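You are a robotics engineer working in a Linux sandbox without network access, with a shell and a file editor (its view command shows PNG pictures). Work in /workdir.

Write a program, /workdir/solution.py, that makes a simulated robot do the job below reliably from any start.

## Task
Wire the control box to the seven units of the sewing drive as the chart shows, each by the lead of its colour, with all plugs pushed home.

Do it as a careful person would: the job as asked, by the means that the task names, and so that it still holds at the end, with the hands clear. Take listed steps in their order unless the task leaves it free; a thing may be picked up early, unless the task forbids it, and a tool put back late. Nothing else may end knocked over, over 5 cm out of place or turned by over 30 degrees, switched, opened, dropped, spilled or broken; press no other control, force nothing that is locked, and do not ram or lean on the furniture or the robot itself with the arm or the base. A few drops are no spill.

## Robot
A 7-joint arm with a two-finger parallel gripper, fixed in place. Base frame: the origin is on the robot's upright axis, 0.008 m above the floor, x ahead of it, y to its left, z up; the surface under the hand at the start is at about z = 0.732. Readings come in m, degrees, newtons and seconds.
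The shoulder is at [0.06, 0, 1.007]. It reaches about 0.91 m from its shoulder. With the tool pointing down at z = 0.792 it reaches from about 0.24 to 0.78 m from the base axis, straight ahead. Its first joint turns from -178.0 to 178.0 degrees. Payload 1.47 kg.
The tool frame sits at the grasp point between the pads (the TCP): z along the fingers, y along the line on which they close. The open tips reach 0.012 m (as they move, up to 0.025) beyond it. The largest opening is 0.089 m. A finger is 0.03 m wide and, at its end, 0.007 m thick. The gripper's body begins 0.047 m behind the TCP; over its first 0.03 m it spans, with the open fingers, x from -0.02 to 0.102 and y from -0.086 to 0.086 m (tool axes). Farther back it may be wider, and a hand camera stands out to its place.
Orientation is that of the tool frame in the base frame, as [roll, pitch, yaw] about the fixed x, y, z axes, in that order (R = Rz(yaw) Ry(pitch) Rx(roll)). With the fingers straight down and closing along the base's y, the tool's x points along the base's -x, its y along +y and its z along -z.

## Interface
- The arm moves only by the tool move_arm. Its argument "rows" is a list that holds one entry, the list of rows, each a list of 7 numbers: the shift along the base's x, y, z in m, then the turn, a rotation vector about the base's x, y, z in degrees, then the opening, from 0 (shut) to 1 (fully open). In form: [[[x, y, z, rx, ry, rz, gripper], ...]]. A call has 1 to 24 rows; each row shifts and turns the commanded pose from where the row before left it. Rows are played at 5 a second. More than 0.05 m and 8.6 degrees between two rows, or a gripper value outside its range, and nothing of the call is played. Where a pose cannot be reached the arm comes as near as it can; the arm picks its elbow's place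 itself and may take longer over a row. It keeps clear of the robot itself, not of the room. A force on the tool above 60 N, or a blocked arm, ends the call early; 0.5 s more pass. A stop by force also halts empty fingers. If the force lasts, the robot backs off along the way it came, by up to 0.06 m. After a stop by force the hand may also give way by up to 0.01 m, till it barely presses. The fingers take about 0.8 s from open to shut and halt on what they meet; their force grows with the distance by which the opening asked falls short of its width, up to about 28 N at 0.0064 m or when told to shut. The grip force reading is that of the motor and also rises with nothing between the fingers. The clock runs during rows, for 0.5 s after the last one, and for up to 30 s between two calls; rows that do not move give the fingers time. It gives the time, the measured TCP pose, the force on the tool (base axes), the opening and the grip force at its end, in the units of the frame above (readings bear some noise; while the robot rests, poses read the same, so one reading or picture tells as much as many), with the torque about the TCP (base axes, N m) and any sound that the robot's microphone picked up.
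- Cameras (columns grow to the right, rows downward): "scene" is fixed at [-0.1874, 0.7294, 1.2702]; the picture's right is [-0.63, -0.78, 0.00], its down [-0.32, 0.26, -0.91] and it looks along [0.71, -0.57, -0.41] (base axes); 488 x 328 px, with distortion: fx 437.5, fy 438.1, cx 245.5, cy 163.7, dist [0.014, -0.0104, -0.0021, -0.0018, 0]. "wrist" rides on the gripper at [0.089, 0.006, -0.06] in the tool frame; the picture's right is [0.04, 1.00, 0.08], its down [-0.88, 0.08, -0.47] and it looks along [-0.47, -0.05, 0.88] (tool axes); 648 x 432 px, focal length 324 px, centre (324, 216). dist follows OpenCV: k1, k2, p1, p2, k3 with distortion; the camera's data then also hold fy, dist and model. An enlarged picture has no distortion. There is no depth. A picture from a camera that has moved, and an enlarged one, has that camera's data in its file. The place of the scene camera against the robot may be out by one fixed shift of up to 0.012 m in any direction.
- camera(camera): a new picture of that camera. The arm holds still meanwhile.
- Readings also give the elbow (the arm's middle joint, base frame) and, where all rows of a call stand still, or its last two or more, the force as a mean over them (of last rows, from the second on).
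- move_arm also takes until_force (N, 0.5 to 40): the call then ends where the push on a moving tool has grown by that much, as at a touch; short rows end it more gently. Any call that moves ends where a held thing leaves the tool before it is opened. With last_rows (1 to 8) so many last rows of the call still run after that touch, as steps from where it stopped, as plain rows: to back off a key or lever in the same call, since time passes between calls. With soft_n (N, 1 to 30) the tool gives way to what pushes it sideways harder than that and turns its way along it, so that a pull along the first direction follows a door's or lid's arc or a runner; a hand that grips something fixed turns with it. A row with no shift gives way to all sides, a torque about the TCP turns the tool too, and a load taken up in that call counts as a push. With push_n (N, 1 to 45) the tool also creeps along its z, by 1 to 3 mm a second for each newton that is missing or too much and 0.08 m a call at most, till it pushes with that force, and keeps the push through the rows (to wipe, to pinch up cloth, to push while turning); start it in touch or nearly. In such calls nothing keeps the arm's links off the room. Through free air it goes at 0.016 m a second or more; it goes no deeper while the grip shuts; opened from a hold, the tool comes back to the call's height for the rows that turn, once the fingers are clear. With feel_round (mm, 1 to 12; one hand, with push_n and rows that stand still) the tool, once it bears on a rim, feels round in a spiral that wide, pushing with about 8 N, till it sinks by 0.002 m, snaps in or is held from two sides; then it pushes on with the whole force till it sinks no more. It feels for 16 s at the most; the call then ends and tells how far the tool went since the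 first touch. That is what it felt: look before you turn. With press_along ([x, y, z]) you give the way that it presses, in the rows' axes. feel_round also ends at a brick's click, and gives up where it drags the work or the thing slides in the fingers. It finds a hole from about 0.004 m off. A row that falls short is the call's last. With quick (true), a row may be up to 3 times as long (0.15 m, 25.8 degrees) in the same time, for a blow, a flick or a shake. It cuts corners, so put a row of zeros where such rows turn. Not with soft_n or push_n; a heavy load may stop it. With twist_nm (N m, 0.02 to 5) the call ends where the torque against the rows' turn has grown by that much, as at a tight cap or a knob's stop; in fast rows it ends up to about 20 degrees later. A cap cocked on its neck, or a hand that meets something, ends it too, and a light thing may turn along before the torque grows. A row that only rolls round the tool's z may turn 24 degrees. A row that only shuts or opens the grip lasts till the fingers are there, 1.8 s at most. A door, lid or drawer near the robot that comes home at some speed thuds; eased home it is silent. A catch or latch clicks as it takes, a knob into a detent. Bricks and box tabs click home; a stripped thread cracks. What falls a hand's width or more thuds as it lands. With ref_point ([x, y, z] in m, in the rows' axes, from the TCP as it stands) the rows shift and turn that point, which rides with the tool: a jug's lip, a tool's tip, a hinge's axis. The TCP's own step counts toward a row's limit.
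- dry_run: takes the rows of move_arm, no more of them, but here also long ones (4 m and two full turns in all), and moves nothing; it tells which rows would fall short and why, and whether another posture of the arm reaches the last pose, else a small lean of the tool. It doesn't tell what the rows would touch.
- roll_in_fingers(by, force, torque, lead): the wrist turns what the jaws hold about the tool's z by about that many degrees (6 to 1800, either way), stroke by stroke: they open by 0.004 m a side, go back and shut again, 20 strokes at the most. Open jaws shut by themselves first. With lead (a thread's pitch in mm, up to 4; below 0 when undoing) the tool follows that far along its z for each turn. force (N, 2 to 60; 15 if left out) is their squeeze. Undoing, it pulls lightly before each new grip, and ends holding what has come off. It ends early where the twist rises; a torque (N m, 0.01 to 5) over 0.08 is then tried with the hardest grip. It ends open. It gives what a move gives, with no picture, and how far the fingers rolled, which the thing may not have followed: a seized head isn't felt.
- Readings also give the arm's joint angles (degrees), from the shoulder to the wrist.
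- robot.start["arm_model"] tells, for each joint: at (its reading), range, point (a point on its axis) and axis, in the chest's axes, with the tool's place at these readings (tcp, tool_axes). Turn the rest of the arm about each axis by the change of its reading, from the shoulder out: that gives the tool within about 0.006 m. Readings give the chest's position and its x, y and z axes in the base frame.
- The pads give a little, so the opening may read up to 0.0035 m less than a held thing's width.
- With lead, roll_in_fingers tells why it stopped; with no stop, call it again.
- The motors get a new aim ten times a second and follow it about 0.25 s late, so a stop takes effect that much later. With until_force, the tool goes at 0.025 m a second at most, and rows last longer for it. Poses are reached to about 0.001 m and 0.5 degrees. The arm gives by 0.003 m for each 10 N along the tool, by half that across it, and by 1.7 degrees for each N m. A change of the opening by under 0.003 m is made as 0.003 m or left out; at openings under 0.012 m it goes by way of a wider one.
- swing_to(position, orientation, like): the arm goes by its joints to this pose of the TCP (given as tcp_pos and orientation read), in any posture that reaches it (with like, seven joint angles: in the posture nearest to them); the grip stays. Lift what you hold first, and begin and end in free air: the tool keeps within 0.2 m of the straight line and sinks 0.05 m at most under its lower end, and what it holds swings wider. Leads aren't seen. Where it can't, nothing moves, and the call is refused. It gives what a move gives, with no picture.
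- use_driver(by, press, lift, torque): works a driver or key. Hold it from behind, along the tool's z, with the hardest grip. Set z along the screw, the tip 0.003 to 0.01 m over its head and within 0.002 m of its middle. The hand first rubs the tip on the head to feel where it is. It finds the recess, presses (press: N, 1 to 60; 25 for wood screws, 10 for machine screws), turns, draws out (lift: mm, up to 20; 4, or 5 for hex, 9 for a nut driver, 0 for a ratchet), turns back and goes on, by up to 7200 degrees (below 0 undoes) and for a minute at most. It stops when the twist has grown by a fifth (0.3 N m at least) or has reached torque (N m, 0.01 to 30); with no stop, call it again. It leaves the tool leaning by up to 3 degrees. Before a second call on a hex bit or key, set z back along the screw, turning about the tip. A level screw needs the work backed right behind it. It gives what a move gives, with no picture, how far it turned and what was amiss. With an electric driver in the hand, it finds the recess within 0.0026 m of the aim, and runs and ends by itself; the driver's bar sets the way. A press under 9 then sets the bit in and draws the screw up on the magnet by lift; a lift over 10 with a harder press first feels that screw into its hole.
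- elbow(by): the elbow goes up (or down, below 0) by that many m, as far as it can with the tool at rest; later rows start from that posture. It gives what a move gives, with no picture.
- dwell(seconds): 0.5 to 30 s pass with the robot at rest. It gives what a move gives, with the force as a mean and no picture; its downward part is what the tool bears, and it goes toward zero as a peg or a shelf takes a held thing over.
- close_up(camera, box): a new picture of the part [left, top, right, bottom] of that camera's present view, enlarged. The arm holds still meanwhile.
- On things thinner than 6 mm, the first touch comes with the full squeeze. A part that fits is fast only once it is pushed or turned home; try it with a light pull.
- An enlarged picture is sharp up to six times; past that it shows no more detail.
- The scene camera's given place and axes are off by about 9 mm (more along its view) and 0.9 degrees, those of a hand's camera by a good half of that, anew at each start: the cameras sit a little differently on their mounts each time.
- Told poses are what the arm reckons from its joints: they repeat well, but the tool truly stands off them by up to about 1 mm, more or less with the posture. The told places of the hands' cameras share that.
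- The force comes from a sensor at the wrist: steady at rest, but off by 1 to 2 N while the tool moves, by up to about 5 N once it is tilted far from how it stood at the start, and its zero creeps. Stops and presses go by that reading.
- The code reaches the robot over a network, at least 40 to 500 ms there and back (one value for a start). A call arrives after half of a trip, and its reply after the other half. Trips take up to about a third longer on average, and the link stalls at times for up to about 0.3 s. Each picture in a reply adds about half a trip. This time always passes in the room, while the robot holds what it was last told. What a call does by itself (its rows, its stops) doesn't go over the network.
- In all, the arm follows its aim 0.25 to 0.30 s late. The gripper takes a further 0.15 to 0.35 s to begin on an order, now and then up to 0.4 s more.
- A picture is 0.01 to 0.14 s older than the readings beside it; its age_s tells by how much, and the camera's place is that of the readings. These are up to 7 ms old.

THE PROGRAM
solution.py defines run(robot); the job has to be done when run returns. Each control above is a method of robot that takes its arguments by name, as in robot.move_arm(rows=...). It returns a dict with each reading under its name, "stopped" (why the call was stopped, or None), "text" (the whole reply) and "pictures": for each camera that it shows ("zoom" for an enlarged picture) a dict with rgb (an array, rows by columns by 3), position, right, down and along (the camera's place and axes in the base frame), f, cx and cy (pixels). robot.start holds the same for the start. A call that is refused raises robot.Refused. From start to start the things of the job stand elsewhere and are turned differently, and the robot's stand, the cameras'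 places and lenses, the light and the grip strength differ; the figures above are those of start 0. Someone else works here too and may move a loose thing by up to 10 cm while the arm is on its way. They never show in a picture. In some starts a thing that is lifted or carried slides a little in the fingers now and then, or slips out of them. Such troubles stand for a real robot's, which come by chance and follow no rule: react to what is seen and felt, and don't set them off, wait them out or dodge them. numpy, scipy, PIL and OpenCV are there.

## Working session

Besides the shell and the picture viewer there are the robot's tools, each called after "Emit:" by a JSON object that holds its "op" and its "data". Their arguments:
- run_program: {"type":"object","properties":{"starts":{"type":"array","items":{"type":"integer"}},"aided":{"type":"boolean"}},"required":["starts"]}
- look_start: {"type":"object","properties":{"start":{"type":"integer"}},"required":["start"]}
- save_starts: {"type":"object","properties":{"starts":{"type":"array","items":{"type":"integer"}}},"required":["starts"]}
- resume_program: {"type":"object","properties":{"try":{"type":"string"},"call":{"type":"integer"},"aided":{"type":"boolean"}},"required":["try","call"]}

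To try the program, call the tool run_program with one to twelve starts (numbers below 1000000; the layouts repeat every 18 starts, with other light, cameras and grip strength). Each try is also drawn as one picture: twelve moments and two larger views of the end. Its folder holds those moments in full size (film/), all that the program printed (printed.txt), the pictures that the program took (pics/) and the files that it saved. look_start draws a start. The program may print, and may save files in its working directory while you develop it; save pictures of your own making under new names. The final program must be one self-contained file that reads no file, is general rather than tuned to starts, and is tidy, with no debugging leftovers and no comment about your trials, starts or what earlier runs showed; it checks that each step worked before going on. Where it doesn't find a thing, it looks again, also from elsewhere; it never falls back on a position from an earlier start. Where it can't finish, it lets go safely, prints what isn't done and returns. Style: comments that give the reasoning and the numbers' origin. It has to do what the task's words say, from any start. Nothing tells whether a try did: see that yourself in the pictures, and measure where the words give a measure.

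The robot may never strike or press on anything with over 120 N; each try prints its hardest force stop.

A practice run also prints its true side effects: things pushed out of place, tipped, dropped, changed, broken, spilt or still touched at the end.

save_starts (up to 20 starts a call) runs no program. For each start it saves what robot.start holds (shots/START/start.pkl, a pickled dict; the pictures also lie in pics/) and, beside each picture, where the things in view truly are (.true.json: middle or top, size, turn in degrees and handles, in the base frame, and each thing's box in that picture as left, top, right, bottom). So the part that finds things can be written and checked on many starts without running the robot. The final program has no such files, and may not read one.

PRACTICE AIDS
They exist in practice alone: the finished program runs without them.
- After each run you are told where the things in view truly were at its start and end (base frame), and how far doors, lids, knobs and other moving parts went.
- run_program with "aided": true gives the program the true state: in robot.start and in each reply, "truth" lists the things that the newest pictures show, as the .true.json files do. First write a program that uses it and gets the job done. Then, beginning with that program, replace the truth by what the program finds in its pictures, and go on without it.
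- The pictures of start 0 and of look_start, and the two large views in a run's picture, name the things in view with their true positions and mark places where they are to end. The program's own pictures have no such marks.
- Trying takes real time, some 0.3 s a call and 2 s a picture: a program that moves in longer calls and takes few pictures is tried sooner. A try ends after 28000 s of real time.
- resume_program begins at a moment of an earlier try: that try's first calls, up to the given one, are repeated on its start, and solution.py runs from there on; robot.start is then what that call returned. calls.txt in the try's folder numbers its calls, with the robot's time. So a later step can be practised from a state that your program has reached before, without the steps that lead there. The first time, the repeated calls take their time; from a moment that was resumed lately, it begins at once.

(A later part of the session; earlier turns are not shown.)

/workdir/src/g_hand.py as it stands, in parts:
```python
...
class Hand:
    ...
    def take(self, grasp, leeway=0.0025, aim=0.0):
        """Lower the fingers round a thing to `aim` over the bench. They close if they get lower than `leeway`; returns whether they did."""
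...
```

Emit:
{"op": "run_program", "data": {"starts": [2,7,9,14,17], "aided": true}}

```text
start 2: the program ran to its end; ended at 881 s after 421 calls; force stops 0; side effects: none; picture: runs/033_start2/film.png
truly, at the start (base frame, m): blue lead middle [0.511, 0.142, 0.751]; blue plug middle [0.478, 0.387, 0.754], turned 29.0 degrees; blue plug middle [0.51, -0.109, 0.754], turned 169.0 degrees; green lead middle [0.6, -0.077, 0.753]; green plug middle [0.658, 0.169, 0.754], turned -30.0 degrees; green plug middle [0.549, -0.325, 0.754], turned 154.0 degrees; yellow lead middle [0.426, 0.058, 0.751]; yellow plug middle [0.455, 0.313, 0.754], turned -10.0 degrees; yellow plug middle [0.36, -0.188, 0.754], turned 154.0 degrees; red lead middle [0.503, -0.123, 0.751]; red plug middle [0.477, 0.122, 0.754], turned 23.0 degrees; red plug middle [0.456, -0.368, 0.754], turned -174.0 degrees; white lead middle [0.383, -0.001, 0.751]; white plug middle [0.43, 0.246, 0.754], turned -4.0 degrees; white plug middle [0.334, -0.25, 0.754], turned 174.0 degrees; orange lead middle [0.581, -0.004, 0.751]
truly, at the end (base frame, m): blue lead middle [0.57, 0.222, 0.771]; blue plug middle [0.686, 0.384, 0.791], turned -95.0 degrees; blue plug middle [0.662, 0.113, 0.791], turned -95.0 degrees; green lead middle [0.6, -0.077, 0.753]; green plug middle [0.658, 0.169, 0.754], turned -30.0 degrees; green plug middle [0.556, -0.328, 0.754], turned 159.0 degrees; yellow lead middle [0.427, 0.062, 0.751]; yellow plug middle [0.456, 0.317, 0.754], turned -9.0 degrees; yellow plug middle [0.359, -0.182, 0.754], turned 151.0 degrees; red lead middle [0.512, -0.073, 0.751]; red plug middle [0.506, 0.18, 0.754], turned 14.0 degrees; red plug middle [0.478, -0.323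, 0.754], turned -173.0 degrees; white lead middle [0.383, -0.001, 0.751]; white plug middle [0.43, 0.247, 0.754], turned -4.0 degrees; white plug middle [0.333, -0.25, 0.754], turned 174.0 degrees; orange lead middle [0.581, -0.004, 0.751]

start 7: the program ran to its end; ended at 648 s after 359 calls; force stops 0; side effects: none; picture: runs/033_start7/film.png
truly, at the start (base frame, m): blue lead middle [0.496, 0.203, 0.741]; blue plug middle [0.499, 0.453, 0.745], turned -13.0 degrees; blue plug middle [0.491, -0.043, 0.744], turned -162.0 degrees; green lead middle [0.581, 0.18, 0.741]; green plug middle [0.538, 0.435, 0.744], turned 9.0 degrees; green plug middle [0.62, -0.075, 0.744], turned -171.0 degrees; yellow lead middle [0.393, 0.239, 0.741]; yellow plug middle [0.354, 0.48, 0.744], turned -17.0 degrees; yellow plug middle [0.407, -0.01, 0.744], turned 163.0 degrees; red lead middle [0.536, 0.077, 0.741]; red plug middle [0.566, 0.331, 0.745], turned 4.0 degrees; red plug middle [0.497, -0.175, 0.744], turned 172.0 degrees; white lead middle [0.301, 0.068, 0.732]; white plug middle [0.347, 0.276, 0.746], turned -72.0 degrees; white plug middle [0.38, -0.165, 0.744], turned -158.0 degrees; orange lead middle [0.516, 0.311, 0.742]
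truly, at the end (base frame, m): blue lead middle [0.48, 0.413, 0.761]; blue plug middle [0.591, 0.556, 0.782], turned 94.0 degrees; blue plug middle [0.608, 0.286, 0.782], turned 93.0 degrees; green lead middle [0.581, 0.18, 0.741]; green plug middle [0.538, 0.435, 0.744], turned 9.0 degrees; green plug middle [0.62, -0.075, 0.744], turned -171.0 degrees; yellow lead middle [0.393, 0.239, 0.741]; yellow plug middle [0.345, 0.479, 0.744], turned -12.0 degrees; yellow plug middle [0.406, -0.01, 0.744], turned 163.0 degrees; red lead middle [0.536, 0.077, 0.741]; red plug middle [0.566, 0.331, 0.745], turned 3.0 degrees; red plug middle [0.497, -0.175, 0.744], turned 172.0 degrees; white lead middle [0.301, 0.068, 0.732]; white plug middle [0.347, 0.276, 0.746], turned -72.0 degrees; white plug middle [0.38, -0.165, 0.744], turned -158.0 degrees; orange lead middle [0.516, 0.311, 0.742]

start 9: the program ran to its end; ended at 657 s after 346 calls; force stops 0; side effects: none; picture: runs/033_start9/film.png
truly, at the start (base frame, m): blue lead middle [0.429, 0.109, 0.746]; blue plug middle [0.412, 0.351, 0.75], turned 7.0 degrees; blue plug middle [0.425, -0.132, 0.749], turned -151.0 degrees; green lead middle [0.484, -0.012, 0.748]; green plug middle [0.562, 0.205, 0.749], turned -62.0 degrees; green plug middle [0.454, -0.263, 0.749], turned 167.0 degrees; yellow lead middle [0.372, 0.174, 0.746]; yellow plug middle [0.38, -0.083, 0.749], turned -170.0 degrees; red lead middle [0.508, 0.083, 0.746]; red plug middle [0.565, -0.155, 0.749], turned 178.0 degrees; white lead middle [0.338, 0.097, 0.746]; white plug middle [0.327, 0.353, 0.749], turned 2.0 degrees; white plug middle [0.348, -0.159, 0.749], turned -175.0 degrees; orange lead middle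 [0.478, 0.146, 0.746]; orange plug middle [0.478, -0.111, 0.749], turned -180.0 degrees; purple lead middle [0.388, -0.001, 0.746]
truly, at the end (base frame, m): blue lead middle [0.486, 0.315, 0.762]; blue plug middle [0.606, 0.428, 0.787], turned -92.0 degrees; blue plug middle [0.591, 0.159, 0.787], turned -93.0 degrees; green lead middle [0.484, -0.012, 0.748]; green plug middle [0.563, 0.207, 0.749], turned -60.0 degrees; green plug middle [0.455, -0.264, 0.749], turned 167.0 degrees; yellow lead middle [0.372, 0.174, 0.746]; yellow plug middle [0.379, -0.084, 0.749], turned -169.0 degrees; red lead middle [0.508, 0.083, 0.746]; red plug middle [0.511, 0.335, 0.749], turned -10.0 degrees; red plug middle [0.565, -0.155, 0.749], turned 178.0 degrees; white lead middle [0.338, 0.097, 0.746]; white plug middle [0.325, 0.353, 0.749], turned 3.0 degrees; white plug middle [0.348, -0.159, 0.749], turned -175.0 degrees; orange lead middle [0.478, 0.146, 0.746]; orange plug middle [0.478, -0.111, 0.749], turned -180.0 degrees

start 14: the program ran to its end; ended at 714 s after 357 calls; force stops 0; side effects: none; picture: runs/033_start14/film.png
truly, at the start (base frame, m): blue lead middle [0.268, 0.34, 0.741]; blue plug middle [0.045, 0.461, 0.745], turned 54.0 degrees; blue plug middle [0.462, 0.184, 0.745], turned -142.0 degrees; green lead middle [0.514, 0.346, 0.742]; green plug middle [0.318, 0.505, 0.744], turned 64.0 degrees; green plug middle [0.684, 0.155, 0.744], turned -148.0 degrees; yellow lead middle [0.204, 0.301, 0.742]; yellow plug middle [0.002, 0.461, 0.744], turned 56.0 degrees; yellow plug middle [0.409, 0.144, 0.744], turned -124.0 degrees; red lead middle [0.54, 0.276, 0.742]; red plug middle [0.349, 0.433, 0.745], turned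 63.0 degrees; red plug middle [0.702, 0.089, 0.744], turned -159.0 degrees; white lead middle [0.231, 0.2, 0.741]; white plug middle [0.076, 0.377, 0.744], turned -6.0 degrees; white plug middle [0.419, 0.031, 0.744], turned -135.0 degrees; orange lead middle [0.325, 0.434, 0.741]
truly, at the end (base frame, m): blue lead middle [0.262, 0.479, 0.758]; blue plug middle [0.194, 0.655, 0.782], turned 136.0 degrees; blue plug middle [0.389, 0.467, 0.782], turned -44.0 degrees; green lead middle [0.514, 0.345, 0.741]; green plug middle [0.317, 0.504, 0.745], turned 65.0 degrees; green plug middle [0.683, 0.155, 0.745], turned -148.0 degrees; yellow lead middle [0.204, 0.301, 0.741]; yellow plug middle [0.002, 0.46, 0.745], turned 56.0 degrees; yellow plug middle [0.408, 0.143, 0.745], turned -125.0 degrees; red lead middle [0.534, 0.277, 0.742]; red plug middle [0.332, 0.422, 0.746], turned 73.0 degrees; red plug middle [0.701, 0.091, 0.745], turned -156.0 degrees; white lead middle [0.231, 0.2, 0.741]; white plug middle [0.076, 0.377, 0.744], turned -6.0 degrees; white plug middle [0.419, 0.031, 0.744], turned -135.0 degrees; orange lead middle [0.32, 0.43, 0.741]

start 17: the program ran to its end; ended at 721 s after 392 calls; force stops 0; side effects: none; picture: runs/033_start17/film.png
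truly, at the start (base frame, m): blue lead middle [0.393, -0.187, 0.735]; blue plug middle [0.57, 0.0, 0.738], turned -45.0 degrees; blue plug middle [0.203, -0.359, 0.738], turned 126.0 degrees; green lead middle [0.436, -0.284, 0.736]; green plug middle [0.623, -0.146, 0.738], turned -68.0 degrees; green plug middle [0.328, -0.49, 0.738], turned 108.0 degrees; yellow lead middle [0.338, -0.153, 0.735]; yellow plug middle [0.497, 0.048, 0.738], turned -37.0 degrees; yellow plug middle [0.151, -0.328, 0.738], turned 130.0 degrees; red lead middle [0.301, -0.329, 0.735]; red plug middle [0.467, -0.134, 0.738], turned -41.0 degrees; red plug middle [0.133, -0.523, 0.738], turned 139.0 degrees; white lead middle [0.261, -0.198, 0.736]; white plug middle [0.391, 0.012, 0.738], turned -42.0 degrees; white plug middle [0.101, -0.389, 0.738], turned 119.0 degrees; orange lead middle [0.512, -0.165, 0.735]
truly, at the end (base frame, m): blue lead middle [0.556, -0.044, 0.754]; blue plug middle [0.734, -0.013, 0.775], turned 52.0 degrees; blue plug middle [0.564, -0.224, 0.776], turned 51.0 degrees; green lead middle [0.436, -0.284, 0.736]; green plug middle [0.328, -0.49, 0.738], turned 108.0 degrees; yellow lead middle [0.338, -0.152, 0.735]; yellow plug middle [0.151, -0.328, 0.738], turned 129.0 degrees; red lead middle [0.301, -0.329, 0.735]; red plug middle [0.467, -0.134, 0.738], turned -41.0 degrees; red plug middle [0.133, -0.523, 0.738], turned 139.0 degrees; white lead middle [0.261, -0.198, 0.735]; white plug middle [0.391, 0.012, 0.738], turned -42.0 degrees; white plug middle [0.101, -0.389, 0.738], turned 119.0 degrees; orange lead middle [0.512, -0.165, 0.735]; orange plug middle [0.329, -0.343, 0.738], turned 131.0 degrees; purple lead middle [0.249, -0.44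, 0.753]
```

```bash
cd /workdir; cat > sq <<'E'
#!/bin/bash
for d in /workdir/runs/$1*; do k=$(basename $d); echo "-- $k"; /workdir/lg $k | grep 'STAND\|^=====\|^rolled\|^take\|^by \|^RESULT\|^close\|CAUGHT\|SNAG\|UNSEAT\|RESEAT\|REAR\|HELD\|CARRY' | sed -E 's/^close [a-z]+ \[\]/blind/; s/^close [a-z]+ \[\(.*, ([0-9.]+), ([0-9]+)\)\]/c\2/; s/^by ([a-z]+).*/\1/; s/^plan.*/plan/; s/^RESULT.* (True|False)/=\1/; s/^=====.*/|/; s/^take.*width 0\.?0?([0-9]*) wanted.*/w\1/; s/^(rolled [-0-9]+).*/\1/' | paste -sd' '; done
E
chmod +x sq; ./sq 033
```

```text
-- 033_start14
c0 STAND UP w068 rolled 53 c0 STAND UP w068 rolled 53 c0 STAND UP w068 rolled 53 | c0 w144 =True | c0 w144 =True c0 STAND UP w072 rolled 53 c0 STAND UP w072 rolled 53 c0 STAND UP w072 rolled 53 | c0 w144 =True | c90 body w118 blind c0 w144 =True
-- 033_start17
c0 STAND UP w069 rolled -53 c90 | c90 body w116 c90 w064 rolled -53 c0 w144 =True | c0 body w144 c0 w144 =True c0 STAND UP w069 rolled 53 c90 | c90 body w116 c90 w069 rolled 53 c90 w071 rolled -53 c90 body w116 c90 w069 rolled 53 c0 w144 =True | c0 w144 =True
-- 033_start2
c0 body w144 c0 STAND UP w069 rolled 53 blind blind c0 body w144 | c0 w144 =True | c0 w144 =True c0 STAND UP w063 rolled 53 c0 STAND UP w069 rolled 53 c0 STAND UP w072 rolled 53 | c0 body w144 c0 w144 =True | c90 body w117 c90 w069 rolled -53 SNAG [-0.1, 0.2, 0.3] c90 w069 rolled -53 c90 body w117 c90 w072 rolled -53 c90 w069 rolled -53 c90
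-- 033_start7
c0 body w144 c0 STAND UP w067 rolled -53 c90 | c90 body w115 c90 w067 rolled -53 c0 w144 =True | c0 w144 =True c0 STAND UP w067 rolled 53 c0 STAND UP w067 rolled 53 c0 STAND UP w067 rolled 53 | c0 w144 =True | c0 w144 =True
-- 033_start9
c0 STAND UP w071 rolled -53 c0 STAND UP w071 rolled -53 c0 STAND UP w071 rolled -53 | c0 w15 =True | c0 w15 =True c0 STAND UP w068 rolled 53 c90 | c90 body w116 c90 w071 rolled 53 c90 w071 rolled -53 c0 w15 =True | c0 body w15 c0 w15 =True
```

```bash
cd /workdir && wc -l src/*.py && cat build.sh
```

```text
    91 src/a_head.py
   194 src/b_arm.py
   121 src/c_marks.py
   259 src/d_survey.py
   229 src/e_leads.py
    80 src/f_grasp.py
    88 src/f_hold.py
   293 src/g_hand.py
   404 src/h_job.py
    16 src/z_dev.py
  1775 total
#!/bin/sh
cd /workdir && cat src/*.py > solution.py && python -m pyflakes solution.py 2>/dev/null; python -c "import ast;ast.parse(open('/workdir/solution.py').read())"
```

```bash
cd /workdir && cat src/a_head.py src/b_arm.py src/c_marks.py
```

```text
import cv2
import numpy as np
from scipy import ndimage
from scipy.optimize import least_squares, linear_sum_assignment
from scipy.sparse.csgraph import dijkstra
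from scipy.spatial.transform import Rotation

UP = np.array([0.0, 0.0, 1.0])
UPRIGHT = np.zeros(3)


def unit(v):
    return np.asarray(v, float) / np.linalg.norm(v)


def heading(degrees):
    """The level unit vector with this bearing from the base's x, or one for each of many."""
    angle = np.radians(degrees)
    return np.stack([np.cos(angle), np.sin(angle), 0 * angle], -1)


def bearing(v):
    return float(np.degrees(np.arctan2(v[1], v[0])))


def wrap(degrees):
    return (degrees + 180.0) % 360.0 - 180.0


def turn(axis, degrees):
    return Rotation.from_rotvec(np.asarray(axis, float) * degrees, degrees=True).as_matrix()


def hand_axes(side, lean=UPRIGHT):
    """Tool axes with the camera's side (tool x) at this bearing and the fingers down, but for a lean.

    The lean is a rotation vector in degrees, in axes that are turned to that bearing.
    """
    return turn(UP, side) @ turn(lean, 1.0) @ np.diag([1.0, -1.0, -1.0])


def leaning(pitch, roll=0.0):
    """The lean that points the fingers toward the camera's side by `pitch`, then to the left of that by `roll`."""
    return Rotation.from_euler("yx", [-pitch, roll], degrees=True).as_rotvec(degrees=True)


def disc(radius):
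    size = 2 * int(round(radius)) + 1
    return cv2.getStructuringElement(cv2.MORPH_ELLIPSE, (size, size))


class View:
    """A picture with its pinhole camera. Pixel centres lie at half numbers."""

    def __init__(self, picture, fix=None):
        self.rgb = picture["rgb"]
        self.f, self.centre = picture["f"], np.array([picture["cx"], picture["cy"]])
        self.size = np.array(self.rgb.shape[1::-1])
        self.told_place = np.array(picture["position"], float)
        told = np.stack([picture[k] for k in ("right", "down", "along")], 1)
        self.told_axes = Rotation.from_matrix(told).as_matrix()
        self.correct(np.zeros(6) if fix is None else fix)

    def correct(self, fix):
        """Apply the mount's error: a shift and a rotation vector in the camera's own axes."""
        self.place = self.told_place + self.told_axes @ fix[:3]
        self.axes = self.told_axes @ Rotation.from_rotvec(fix[3:]).as_matrix()
        return self

    def pixel(self, points):
        local = (np.asarray(points) - self.place) @ self.axes
        return self.centre + self.f * local[..., :2] / np.maximum(local[..., 2:], 1e-3)

    def shows(self, points, margin=0):
        px = self.pixel(points)
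        return np.all((px >= margin) & (px <= self.size - margin), axis=-1)

    def ray(self, pixels):
        flat = (np.asarray(pixels, float) - self.centre) / self.f
        rays = np.concatenate([flat, np.ones_like(flat[..., :1])], -1) @ self.axes.T
        return rays / np.linalg.norm(rays, axis=-1, keepdims=True)

    def on_plane(self, pixels, point, normal=UP):
        rays = self.ray(pixels)
        return self.place + rays * (((point - self.place) @ normal) / (rays @ normal))[..., None]

    def sample(self, points, image=None):
        """The picture (or an image of its size) at a two-dimensional array of points."""
        px = (self.pixel(points) - 0.5).astype(np.float32)
        image = self.rgb if image is None else image
        return cv2.remap(image, px[..., 0], px[..., 1], cv2.INTER_LINEAR, borderMode=cv2.BORDER_REPLICATE)

FULL_OPENING = 0.0888


class Caught(Exception):
    """A move through what should be free air met something. Its arguments are the pose at which it began."""


class Arm:
    """Moves the tool to absolute poses and takes pictures with the hand's camera.

    A pose is a place, the bearing of the camera's side of the hand, and a lean (see hand_axes).
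    The wrist's last joint reads about the place's bearing less that side, so keeping the two
    within half a turn of each other keeps the joint in its range.
    """

    def __init__(self, robot):
        self.robot, self.reading = robot, robot.start
        self.aim, self.aim_axes = self.place, self.axes
        self.rests, self.tare, self.heard = 3, np.zeros(3), ""
        self.opening, self.engaged = FULL_OPENING, False
        self.side = bearing(self.axes[:, 0]) % 360.0 - (360.0 if self.reading["joint angles"][6] > 0 else 0.0)
        self.lean = UPRIGHT
        self.fix = np.zeros(6)
        self.first_view = View(robot.start["pictures"]["wrist"])
        self.told_mount = self.axes.T @ (self.first_view.told_place - self.place), self.axes.T @ self.first_view.told_axes
        model = robot.start["arm_model"]
        _, shoulder, _, elbow, wrist = np.array(model["point"][:5])
        self.shoulder = shoulder + robot.start["chest position"]
        self.span = np.linalg.norm(elbow - shoulder) + np.linalg.norm(wrist - elbow)
        hand = np.array(model["tool_axes"]) @ (model["tcp"] - wrist)
        self.hand_aside, self.hand_length = np.hypot(*hand[:2]), hand[2]

    @property
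    def place(self):
        return np.array(self.reading["tcp_pos"], float)

    @property
    def axes(self):
        return Rotation.from_euler("xyz", self.reading["orientation"], degrees=True).as_matrix()

    @property
    def force(self):
        return np.array(self.reading.get("mean force", self.reading["contact_force"]), float) - self.tare

    @property
    def width(self):
        return self.reading["grip_width"]

    @property
    def mount(self):
        """The camera's place and axes in the tool frame."""
        place, axes = self.told_mount
        return place + axes @ self.fix[:3], axes @ Rotation.from_rotvec(self.fix[3:]).as_matrix()

    def spare_reach(self, place, axes):
        """How far the arm is from fully stretched at this pose. The wrist's crank can point at the shoulder."""
        x, y, z = axes.T @ (place - self.shoulder)
        return self.span - np.hypot(np.hypot(x, y) - self.hand_aside, z - self.hand_length)

    def within_reach(self, place, axes, spare=0.005):
        """The place, drawn toward the base as far as need be."""
        while self.spare_reach(place, axes) < spare:
            place = place - heading(bearing(place)) * 0.005
        return place

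    def play(self, rows, **options):
        grip = min(1.0, self.opening / FULL_OPENING)
        self.reading = self.robot.move_arm(rows=[[[*map(float, row), grip] for row in rows]], **options)
        self.heard += str(self.reading.get("heard") or "")
        trace("mv", self.reading, options)  # DEV
        return self.reading

    def move(self, place, side=None, lean=None, opening=None, step=0.04, **options):
        """Go there in a straight line. Returns whether it got there without being stopped."""
        place = np.array(place, float)
        side = self.side if side is None else bearing(place) + wrap(side - bearing(place))
        lean = self.lean if lean is None else np.array(lean, float)
        self.opening = self.opening if opening is None else opening
        swing = abs(side - self.side) + np.linalg.norm(lean - self.lean)
        count = int(max(1, np.ceil(np.linalg.norm(place - self.aim) / step), np.ceil(swing / 7.0)))
        poses = np.linspace([*self.aim, self.side, *self.lean], [*place, side, *lean], count + 1)[1:]
        before, force, free = (self.aim, self.side, self.lean), self.force, not (options or self.engaged)
        for first in range(0, count, 22):
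            part = poses[first:first + 22]
            start, rows = np.array([*self.aim, self.side, *self.lean]), []
            for pose in part:
                swing = Rotation.from_matrix(hand_axes(pose[3], pose[4:]) @ self.aim_axes.T).as_rotvec(degrees=True)
                swing *= 8.5 / max(8.5, np.linalg.norm(swing))   # the most that a row may turn
                rows.append([*(pose[:3] - self.aim), *swing])
                self.aim, self.aim_axes, self.side, self.lean = pose[:3], turn(swing, 1.0) @ self.aim_axes, pose[3], pose[4:]
            self.play(rows + [[0] * 6], **options)
            short = self.reading["stopped"] or any("out of reach" in key for key in self.reading)
            if short:
                self.note_stop(start, part[-1])
            # Tilting the hand changes the force reading by 5 N at most.
            if free and (min(np.linalg.norm(self.force - force), np.linalg.norm(self.force)) > 6 or "force" in str(short)):
                raise Caught(*before)
            if short:
                return False
        if np.linalg.norm(self.force) < 2.0 and not self.engaged:
            # At rest in free air the tool stands at its aim but for a scatter of half a millimetre.
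            self.rests = min(self.rests + 1, 5) if np.linalg.norm(self.place - self.aim) < 0.003 else 1
            self.aim = self.aim + (self.place - self.aim) / self.rests
            error = Rotation.from_matrix(self.axes @ self.aim_axes.T).as_rotvec()
            self.aim_axes = Rotation.from_rotvec(error / self.rests).as_matrix() @ self.aim_axes
        return True

    def note_stop(self, start, end):
        """After a stop the robot's aim lies on the line of the rows, as far along as the tool got."""
        line = end - start
        share = np.clip((self.place - start[:3]) @ line[:3] / max(line[:3] @ line[:3], 1e-9), 0.0, 1.0)
        pose = start + share * line
        self.aim, self.side, self.lean, self.rests = pose[:3], pose[3], pose[4:], 0
        if np.abs(line[3:]).max() > 0.5 or np.linalg.norm(self.aim - self.place) > 0.005:
            self.note_pose()

    def note_pose(self):
        """Take the tool's pose as the aim, after a move that the robot has cut short or steered by itself."""
        self.aim, self.aim_axes, self.rests = self.place, self.axes, 0
        self.side += wrap(bearing((self.axes @ hand_axes(0, self.lean).T)[:, 0]) - self.side)
        self.lean = Rotation.from_matrix(turn(UP, -self.side) @ self.axes @ hand_axes(0)).as_rotvec(degrees=True)

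    def shift(self, by, **options):
        return self.move(self.aim + by, **options)

    def grip(self, opening):
        self.opening = opening
        self.play([[0] * 6] * 2)

    def zero_force(self):
        self.tare = self.tare + self.force

    def ease(self):
        """Give way till the hand bears on nothing. Arm and grip yield about 0.4 mm for each newton."""
        for _ in range(4):
            if np.linalg.norm(self.force) < 2.0:
                break
            self.play([[*(self.force * 0.00033), 0, 0, 0], [0] * 6])
        self.aim, self.rests = self.place, 0

    def relax(self):
        """Bring the elbow back over the shoulder. It wanders sideways in long moves, toward the joints' limits."""
        joints, round_base = self.reading["joint angles"], bearing(self.aim)
        if abs(joints[2]) > 30 or abs(joints[4]) > 60:
            try:
                self.reading = self.robot.swing_to(
                    position=self.aim.tolist(), orientation=Rotation.from_matrix(self.aim_axes).as_euler("xyz", degrees=True).tolist(),
                    like=[round_base, 0, 0, joints[3], 0, 60, round_base - self.side])
                trace("swing", self.reading)  # DEV
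            except self.robot.Refused:
                self.reading = self.robot.elbow(by=0.2)
                trace("elbow", self.reading)  # DEV
            self.play([[0] * 6])

    def travel(self, place, side=None, lean=None, opening=None):
        """A long move through free air, with nothing in the hand."""
        for _ in range(2):
            arrived = self.move(place, side, lean, opening)
            self.relax()
            self.zero_force()
            if arrived:
                break
        return arrived

    def aim_camera(self, target, distance, twist, pitch=None):
        """Look at a point from that distance, with the wrist turned by `twist` from the arm's own plane.

        With a pitch, the hand leans in that plane till the camera looks that far forward of straight down.
        A sideways lean would swing the elbow out, where the told poses are several times less exact.
        """
        offset, axes = self.mount
        sight = axes @ unit((0, -0.1, 1))   # a little over the picture's middle, away from the fingers
        level = hand_axes(twist) @ sight
        tilt = 0.0 if pitch is None else pitch - np.degrees(np.arctan2(level[0], -level[2]))
        place, lean = target, heading(-90 - twist) * tilt
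        for _ in range(4):
            side = bearing(place) + twist
            place = target - hand_axes(side, lean) @ (offset + sight * distance)
        return self.travel(place, side, lean)

    def look(self, target=None, zoom=1.0):
        """A picture, whole or enlarged about a point."""
        if target is None:
            r = self.robot.camera(camera="wrist"); log("truth", [(t["name"][0], t["centre"], t["yaw"]) for t in r.get("truth", []) if t["name"] in ("blue plug", "purple plug")]); return View(r["pictures"]["wrist"], self.fix)  # DEV
            return View(self.robot.camera(camera="wrist")["pictures"]["wrist"], self.fix)
        offset, axes = self.mount
        local = (self.axes @ axes).T @ (target - self.place - self.axes @ offset)
        whole = self.first_view
        size = np.round(whole.size / zoom / (3, 2)) * (3, 2)
        corner = np.clip(np.round(whole.centre + whole.f * local[:2] / local[2] - size / 2), 0, whole.size - size)
        box = [int(x) for x in (*corner, *(corner + size))]
        return View(self.robot.close_up(camera="wrist", box=box)["pictures"]["zoom"], self.fix)


def darkness(rgb, radius):
    """How much darker each pixel is than the surface round it (0 to 1), for marks up to that radius."""
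    grey = cv2.GaussianBlur(rgb.astype(np.float32).mean(2), (0, 0), 0.7)
    surface = cv2.morphologyEx(grey, cv2.MORPH_CLOSE, disc(radius))
    return 1.0 - grey / np.maximum(surface, 1.0)


def dark_marks(view, distance):
    """Print and holes seen from about that distance: their middle pixels and their areas in pixels."""
    scale = view.f / distance
    dark = darkness(view.rgb, max(4, 0.009 * scale))
    count, labels, stats, _ = cv2.connectedComponentsWithStats((dark > 0.22).astype(np.uint8))
    middles, areas = [], []
    for i in range(1, count):
        x, y, w, h, area = stats[i]
        if area < 4 or max(w, h) > 0.034 * scale or min(x, y) < 2 or x + w > view.size[0] - 2 or y + h > view.size[1] - 2:
            continue
        patch = np.where(labels[y:y + h, x:x + w] == i, dark[y:y + h, x:x + w], 0.0)
        depth = np.percentile(patch[patch > 0], 90)
        if depth > 0.3:
            # The edge lies where half the mark's own darkness is reached, whatever the blur.
            cover = np.clip(2.0 * patch / depth - 0.5, 0.0, 1.0)
            row, column = ndimage.center_of_mass(cover)
            middles.append((x + column + 0.5, y + row + 0.5))
            areas.append(cover.sum())
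    return np.array(middles).reshape(-1, 2), np.array(areas)


def rows_of_seven(view, pixels, height):
    """Rows of seven evenly spaced marks that run across the robot's view, each from left to right.

    The box bears three such rows: its sockets, the digits over them and the digits on its top. A level
    row stays even on whatever level plane it is cast, so the height need only be roughly right.
    """
    usable = np.flatnonzero(view.ray(pixels)[:, 2] < -0.2)
    points = view.on_plane(pixels[usable], UP * height)[:, :2]
    gaps = np.linalg.norm(points[:, None] - points[None], axis=2)
    rows = []
    for i, j in zip(*np.nonzero((gaps > 6 * 0.026) & (gaps < 6 * 0.044))):
        span, middle = points[j] - points[i], (points[i] + points[j]) / 2
        if abs(wrap(bearing(span) - bearing(middle) + 90)) > 45:
            continue
        length = gaps[i, j]
        along = (points - points[i]) @ span / length
        aside = np.abs((points - points[i]) @ np.array([-span[1], span[0]]) / length)
        members = np.flatnonzero((aside < 0.004) & (along > -0.02) & (along < length + 0.02))
        if len(members) == 7:
            members = members[np.argsort(along[members])]
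            if np.abs(along[members] - np.linspace(0, length, 7)).max() < 0.003:
                rows.append(usable[members])
    return rows



# The leads' hues in a picture that is divided by a pale surface's colour, which takes out the colour cast.
HUES = {"red": 0.0, "orange": 24.0, "yellow": 52.0, "green": 140.0, "blue": 225.0, "purple": 257.0}


def chart_rows(view, bench):
    """The chart's lines from top to bottom: the lead's colour and a picture of the unit's name. None if unclear."""
    # The chart stands 0.2 m behind the faces and leans back by 30 degrees. It is redrawn at 0.8 mm a pixel.
    down = -(bench.inward * 0.5 + UP * 0.866)
    x, y = np.arange(-0.26, 0.26, 0.0008), np.arange(-0.2, 0.16, 0.0008)
    grid = bench.at(0, -0.2, 0.13) - x[None, :, None] * bench.left + y[:, None, None] * down
    sheet = view.sample(grid) * view.shows(grid)[..., None]
    paper = np.percentile(sheet[150:330, 200:450], 70, axis=(0, 1))
    hue, saturation, value = np.moveaxis(cv2.cvtColor((sheet / paper).astype(np.float32), cv2.COLOR_RGB2HSV), -1, 0)
    count, labels, stats, middles = cv2.connectedComponentsWithStats(((saturation > 0.4) & (value > 0.22)).astype(np.uint8))
    bars = [i for i in range(1, count) if 70 < stats[i, 2] < 170 and 6 < stats[i, 3] < 26 and stats[i, 4] > 0.6 * stats[i, 2] * stats[i, 3]]
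    bars = sorted((i for i in bars if abs(middles[i, 0] - np.median(middles[bars, 0])) < 15), key=lambda i: middles[i, 1])
    if len(bars) != len(HUES):
        return None
    seen = np.array([np.angle(np.exp(1j * np.radians(hue[labels == i])).mean(), deg=True) for i in bars])
    names = [list(HUES)[k] for k in linear_sum_assignment(wrap(seen[:, None] - list(HUES.values())) ** 2)[1]]
    levels = list(middles[bars, 1])
    pitch = np.median(np.diff(levels))
    ink = darkness(sheet, 7)
    ink /= np.percentile(ink[int(levels[0]):int(levels[-1]), int(middles[bars[0], 0]) + 90:][:, :200], 98)
    start, length = int(np.median(stats[bars, 0] + stats[bars, 2])), int(np.median(stats[bars, 2]))

    def strip(level, first, last):
        return ink[max(0, int(level - 0.36 * pitch + 0.5)):int(level + 0.36 * pitch + 1.5), first:last]

    # The white bar is only outlined. It is in a gap between the others or, failing that, next to them.
    gap = int(np.argmax(np.diff(levels)))
    if levels[gap + 1] - levels[gap] > 1.6 * pitch:
        line, level = gap + 1, (levels[gap] + levels[gap + 1]) / 2
    elif (strip(levels[-1] + pitch, start, start + length) > 0.4).mean() > 0.05:
        line, level = len(levels), levels[-1] + pitch
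    else:
        line, level = 0, levels[0] - pitch
    names.insert(line, "white")
    levels.insert(line, level)
    rows = []
    for name, level in zip(names, levels):
        # Right of the bar stand two words, the colour's and the unit's.
        text = strip(level, start + 3, start + int(2.5 * length))
        words = ndimage.find_objects(ndimage.label(ndimage.binary_dilation((text > 0.4).sum(0) > 1, iterations=7))[0])
        if len(words) < 2:
            return None
        word = text[:, words[1][0]]
        inked = np.flatnonzero((word > 0.4).sum(1) > 4)
        if len(inked) < 8 or word.shape[1] < 40:
            return None
        rows.append((name, word[inked[0]:inked[-1] + 1, 6:-6]))
    return rows


def likeness(word, label):
    """How well a word from the chart matches the print on a label (up to 1), at whatever size."""
    best = 0.0
    for width in np.arange(0.45, 0.95, 0.015) * label.shape[1]:
        for stretch in (0.85, 1.0, 1.15):
            size = int(width), int(width * stretch * word.shape[0] / word.shape[1])
            if size[1] <= label.shape[0] - 6:
                template = np.pad(cv2.resize(word, size, interpolation=cv2.INTER_AREA), ((3, 3), (0, 0)))
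                match = cv2.matchTemplate(label, cv2.GaussianBlur(template, (0, 0), 0.8), cv2.TM_CCOEFF_NORMED)
                middle = match.shape[1] // 2   # a label is centred over its socket
                best = max(best, float(match[:, max(0, middle - 4):middle + 5].max()))
    return best
```

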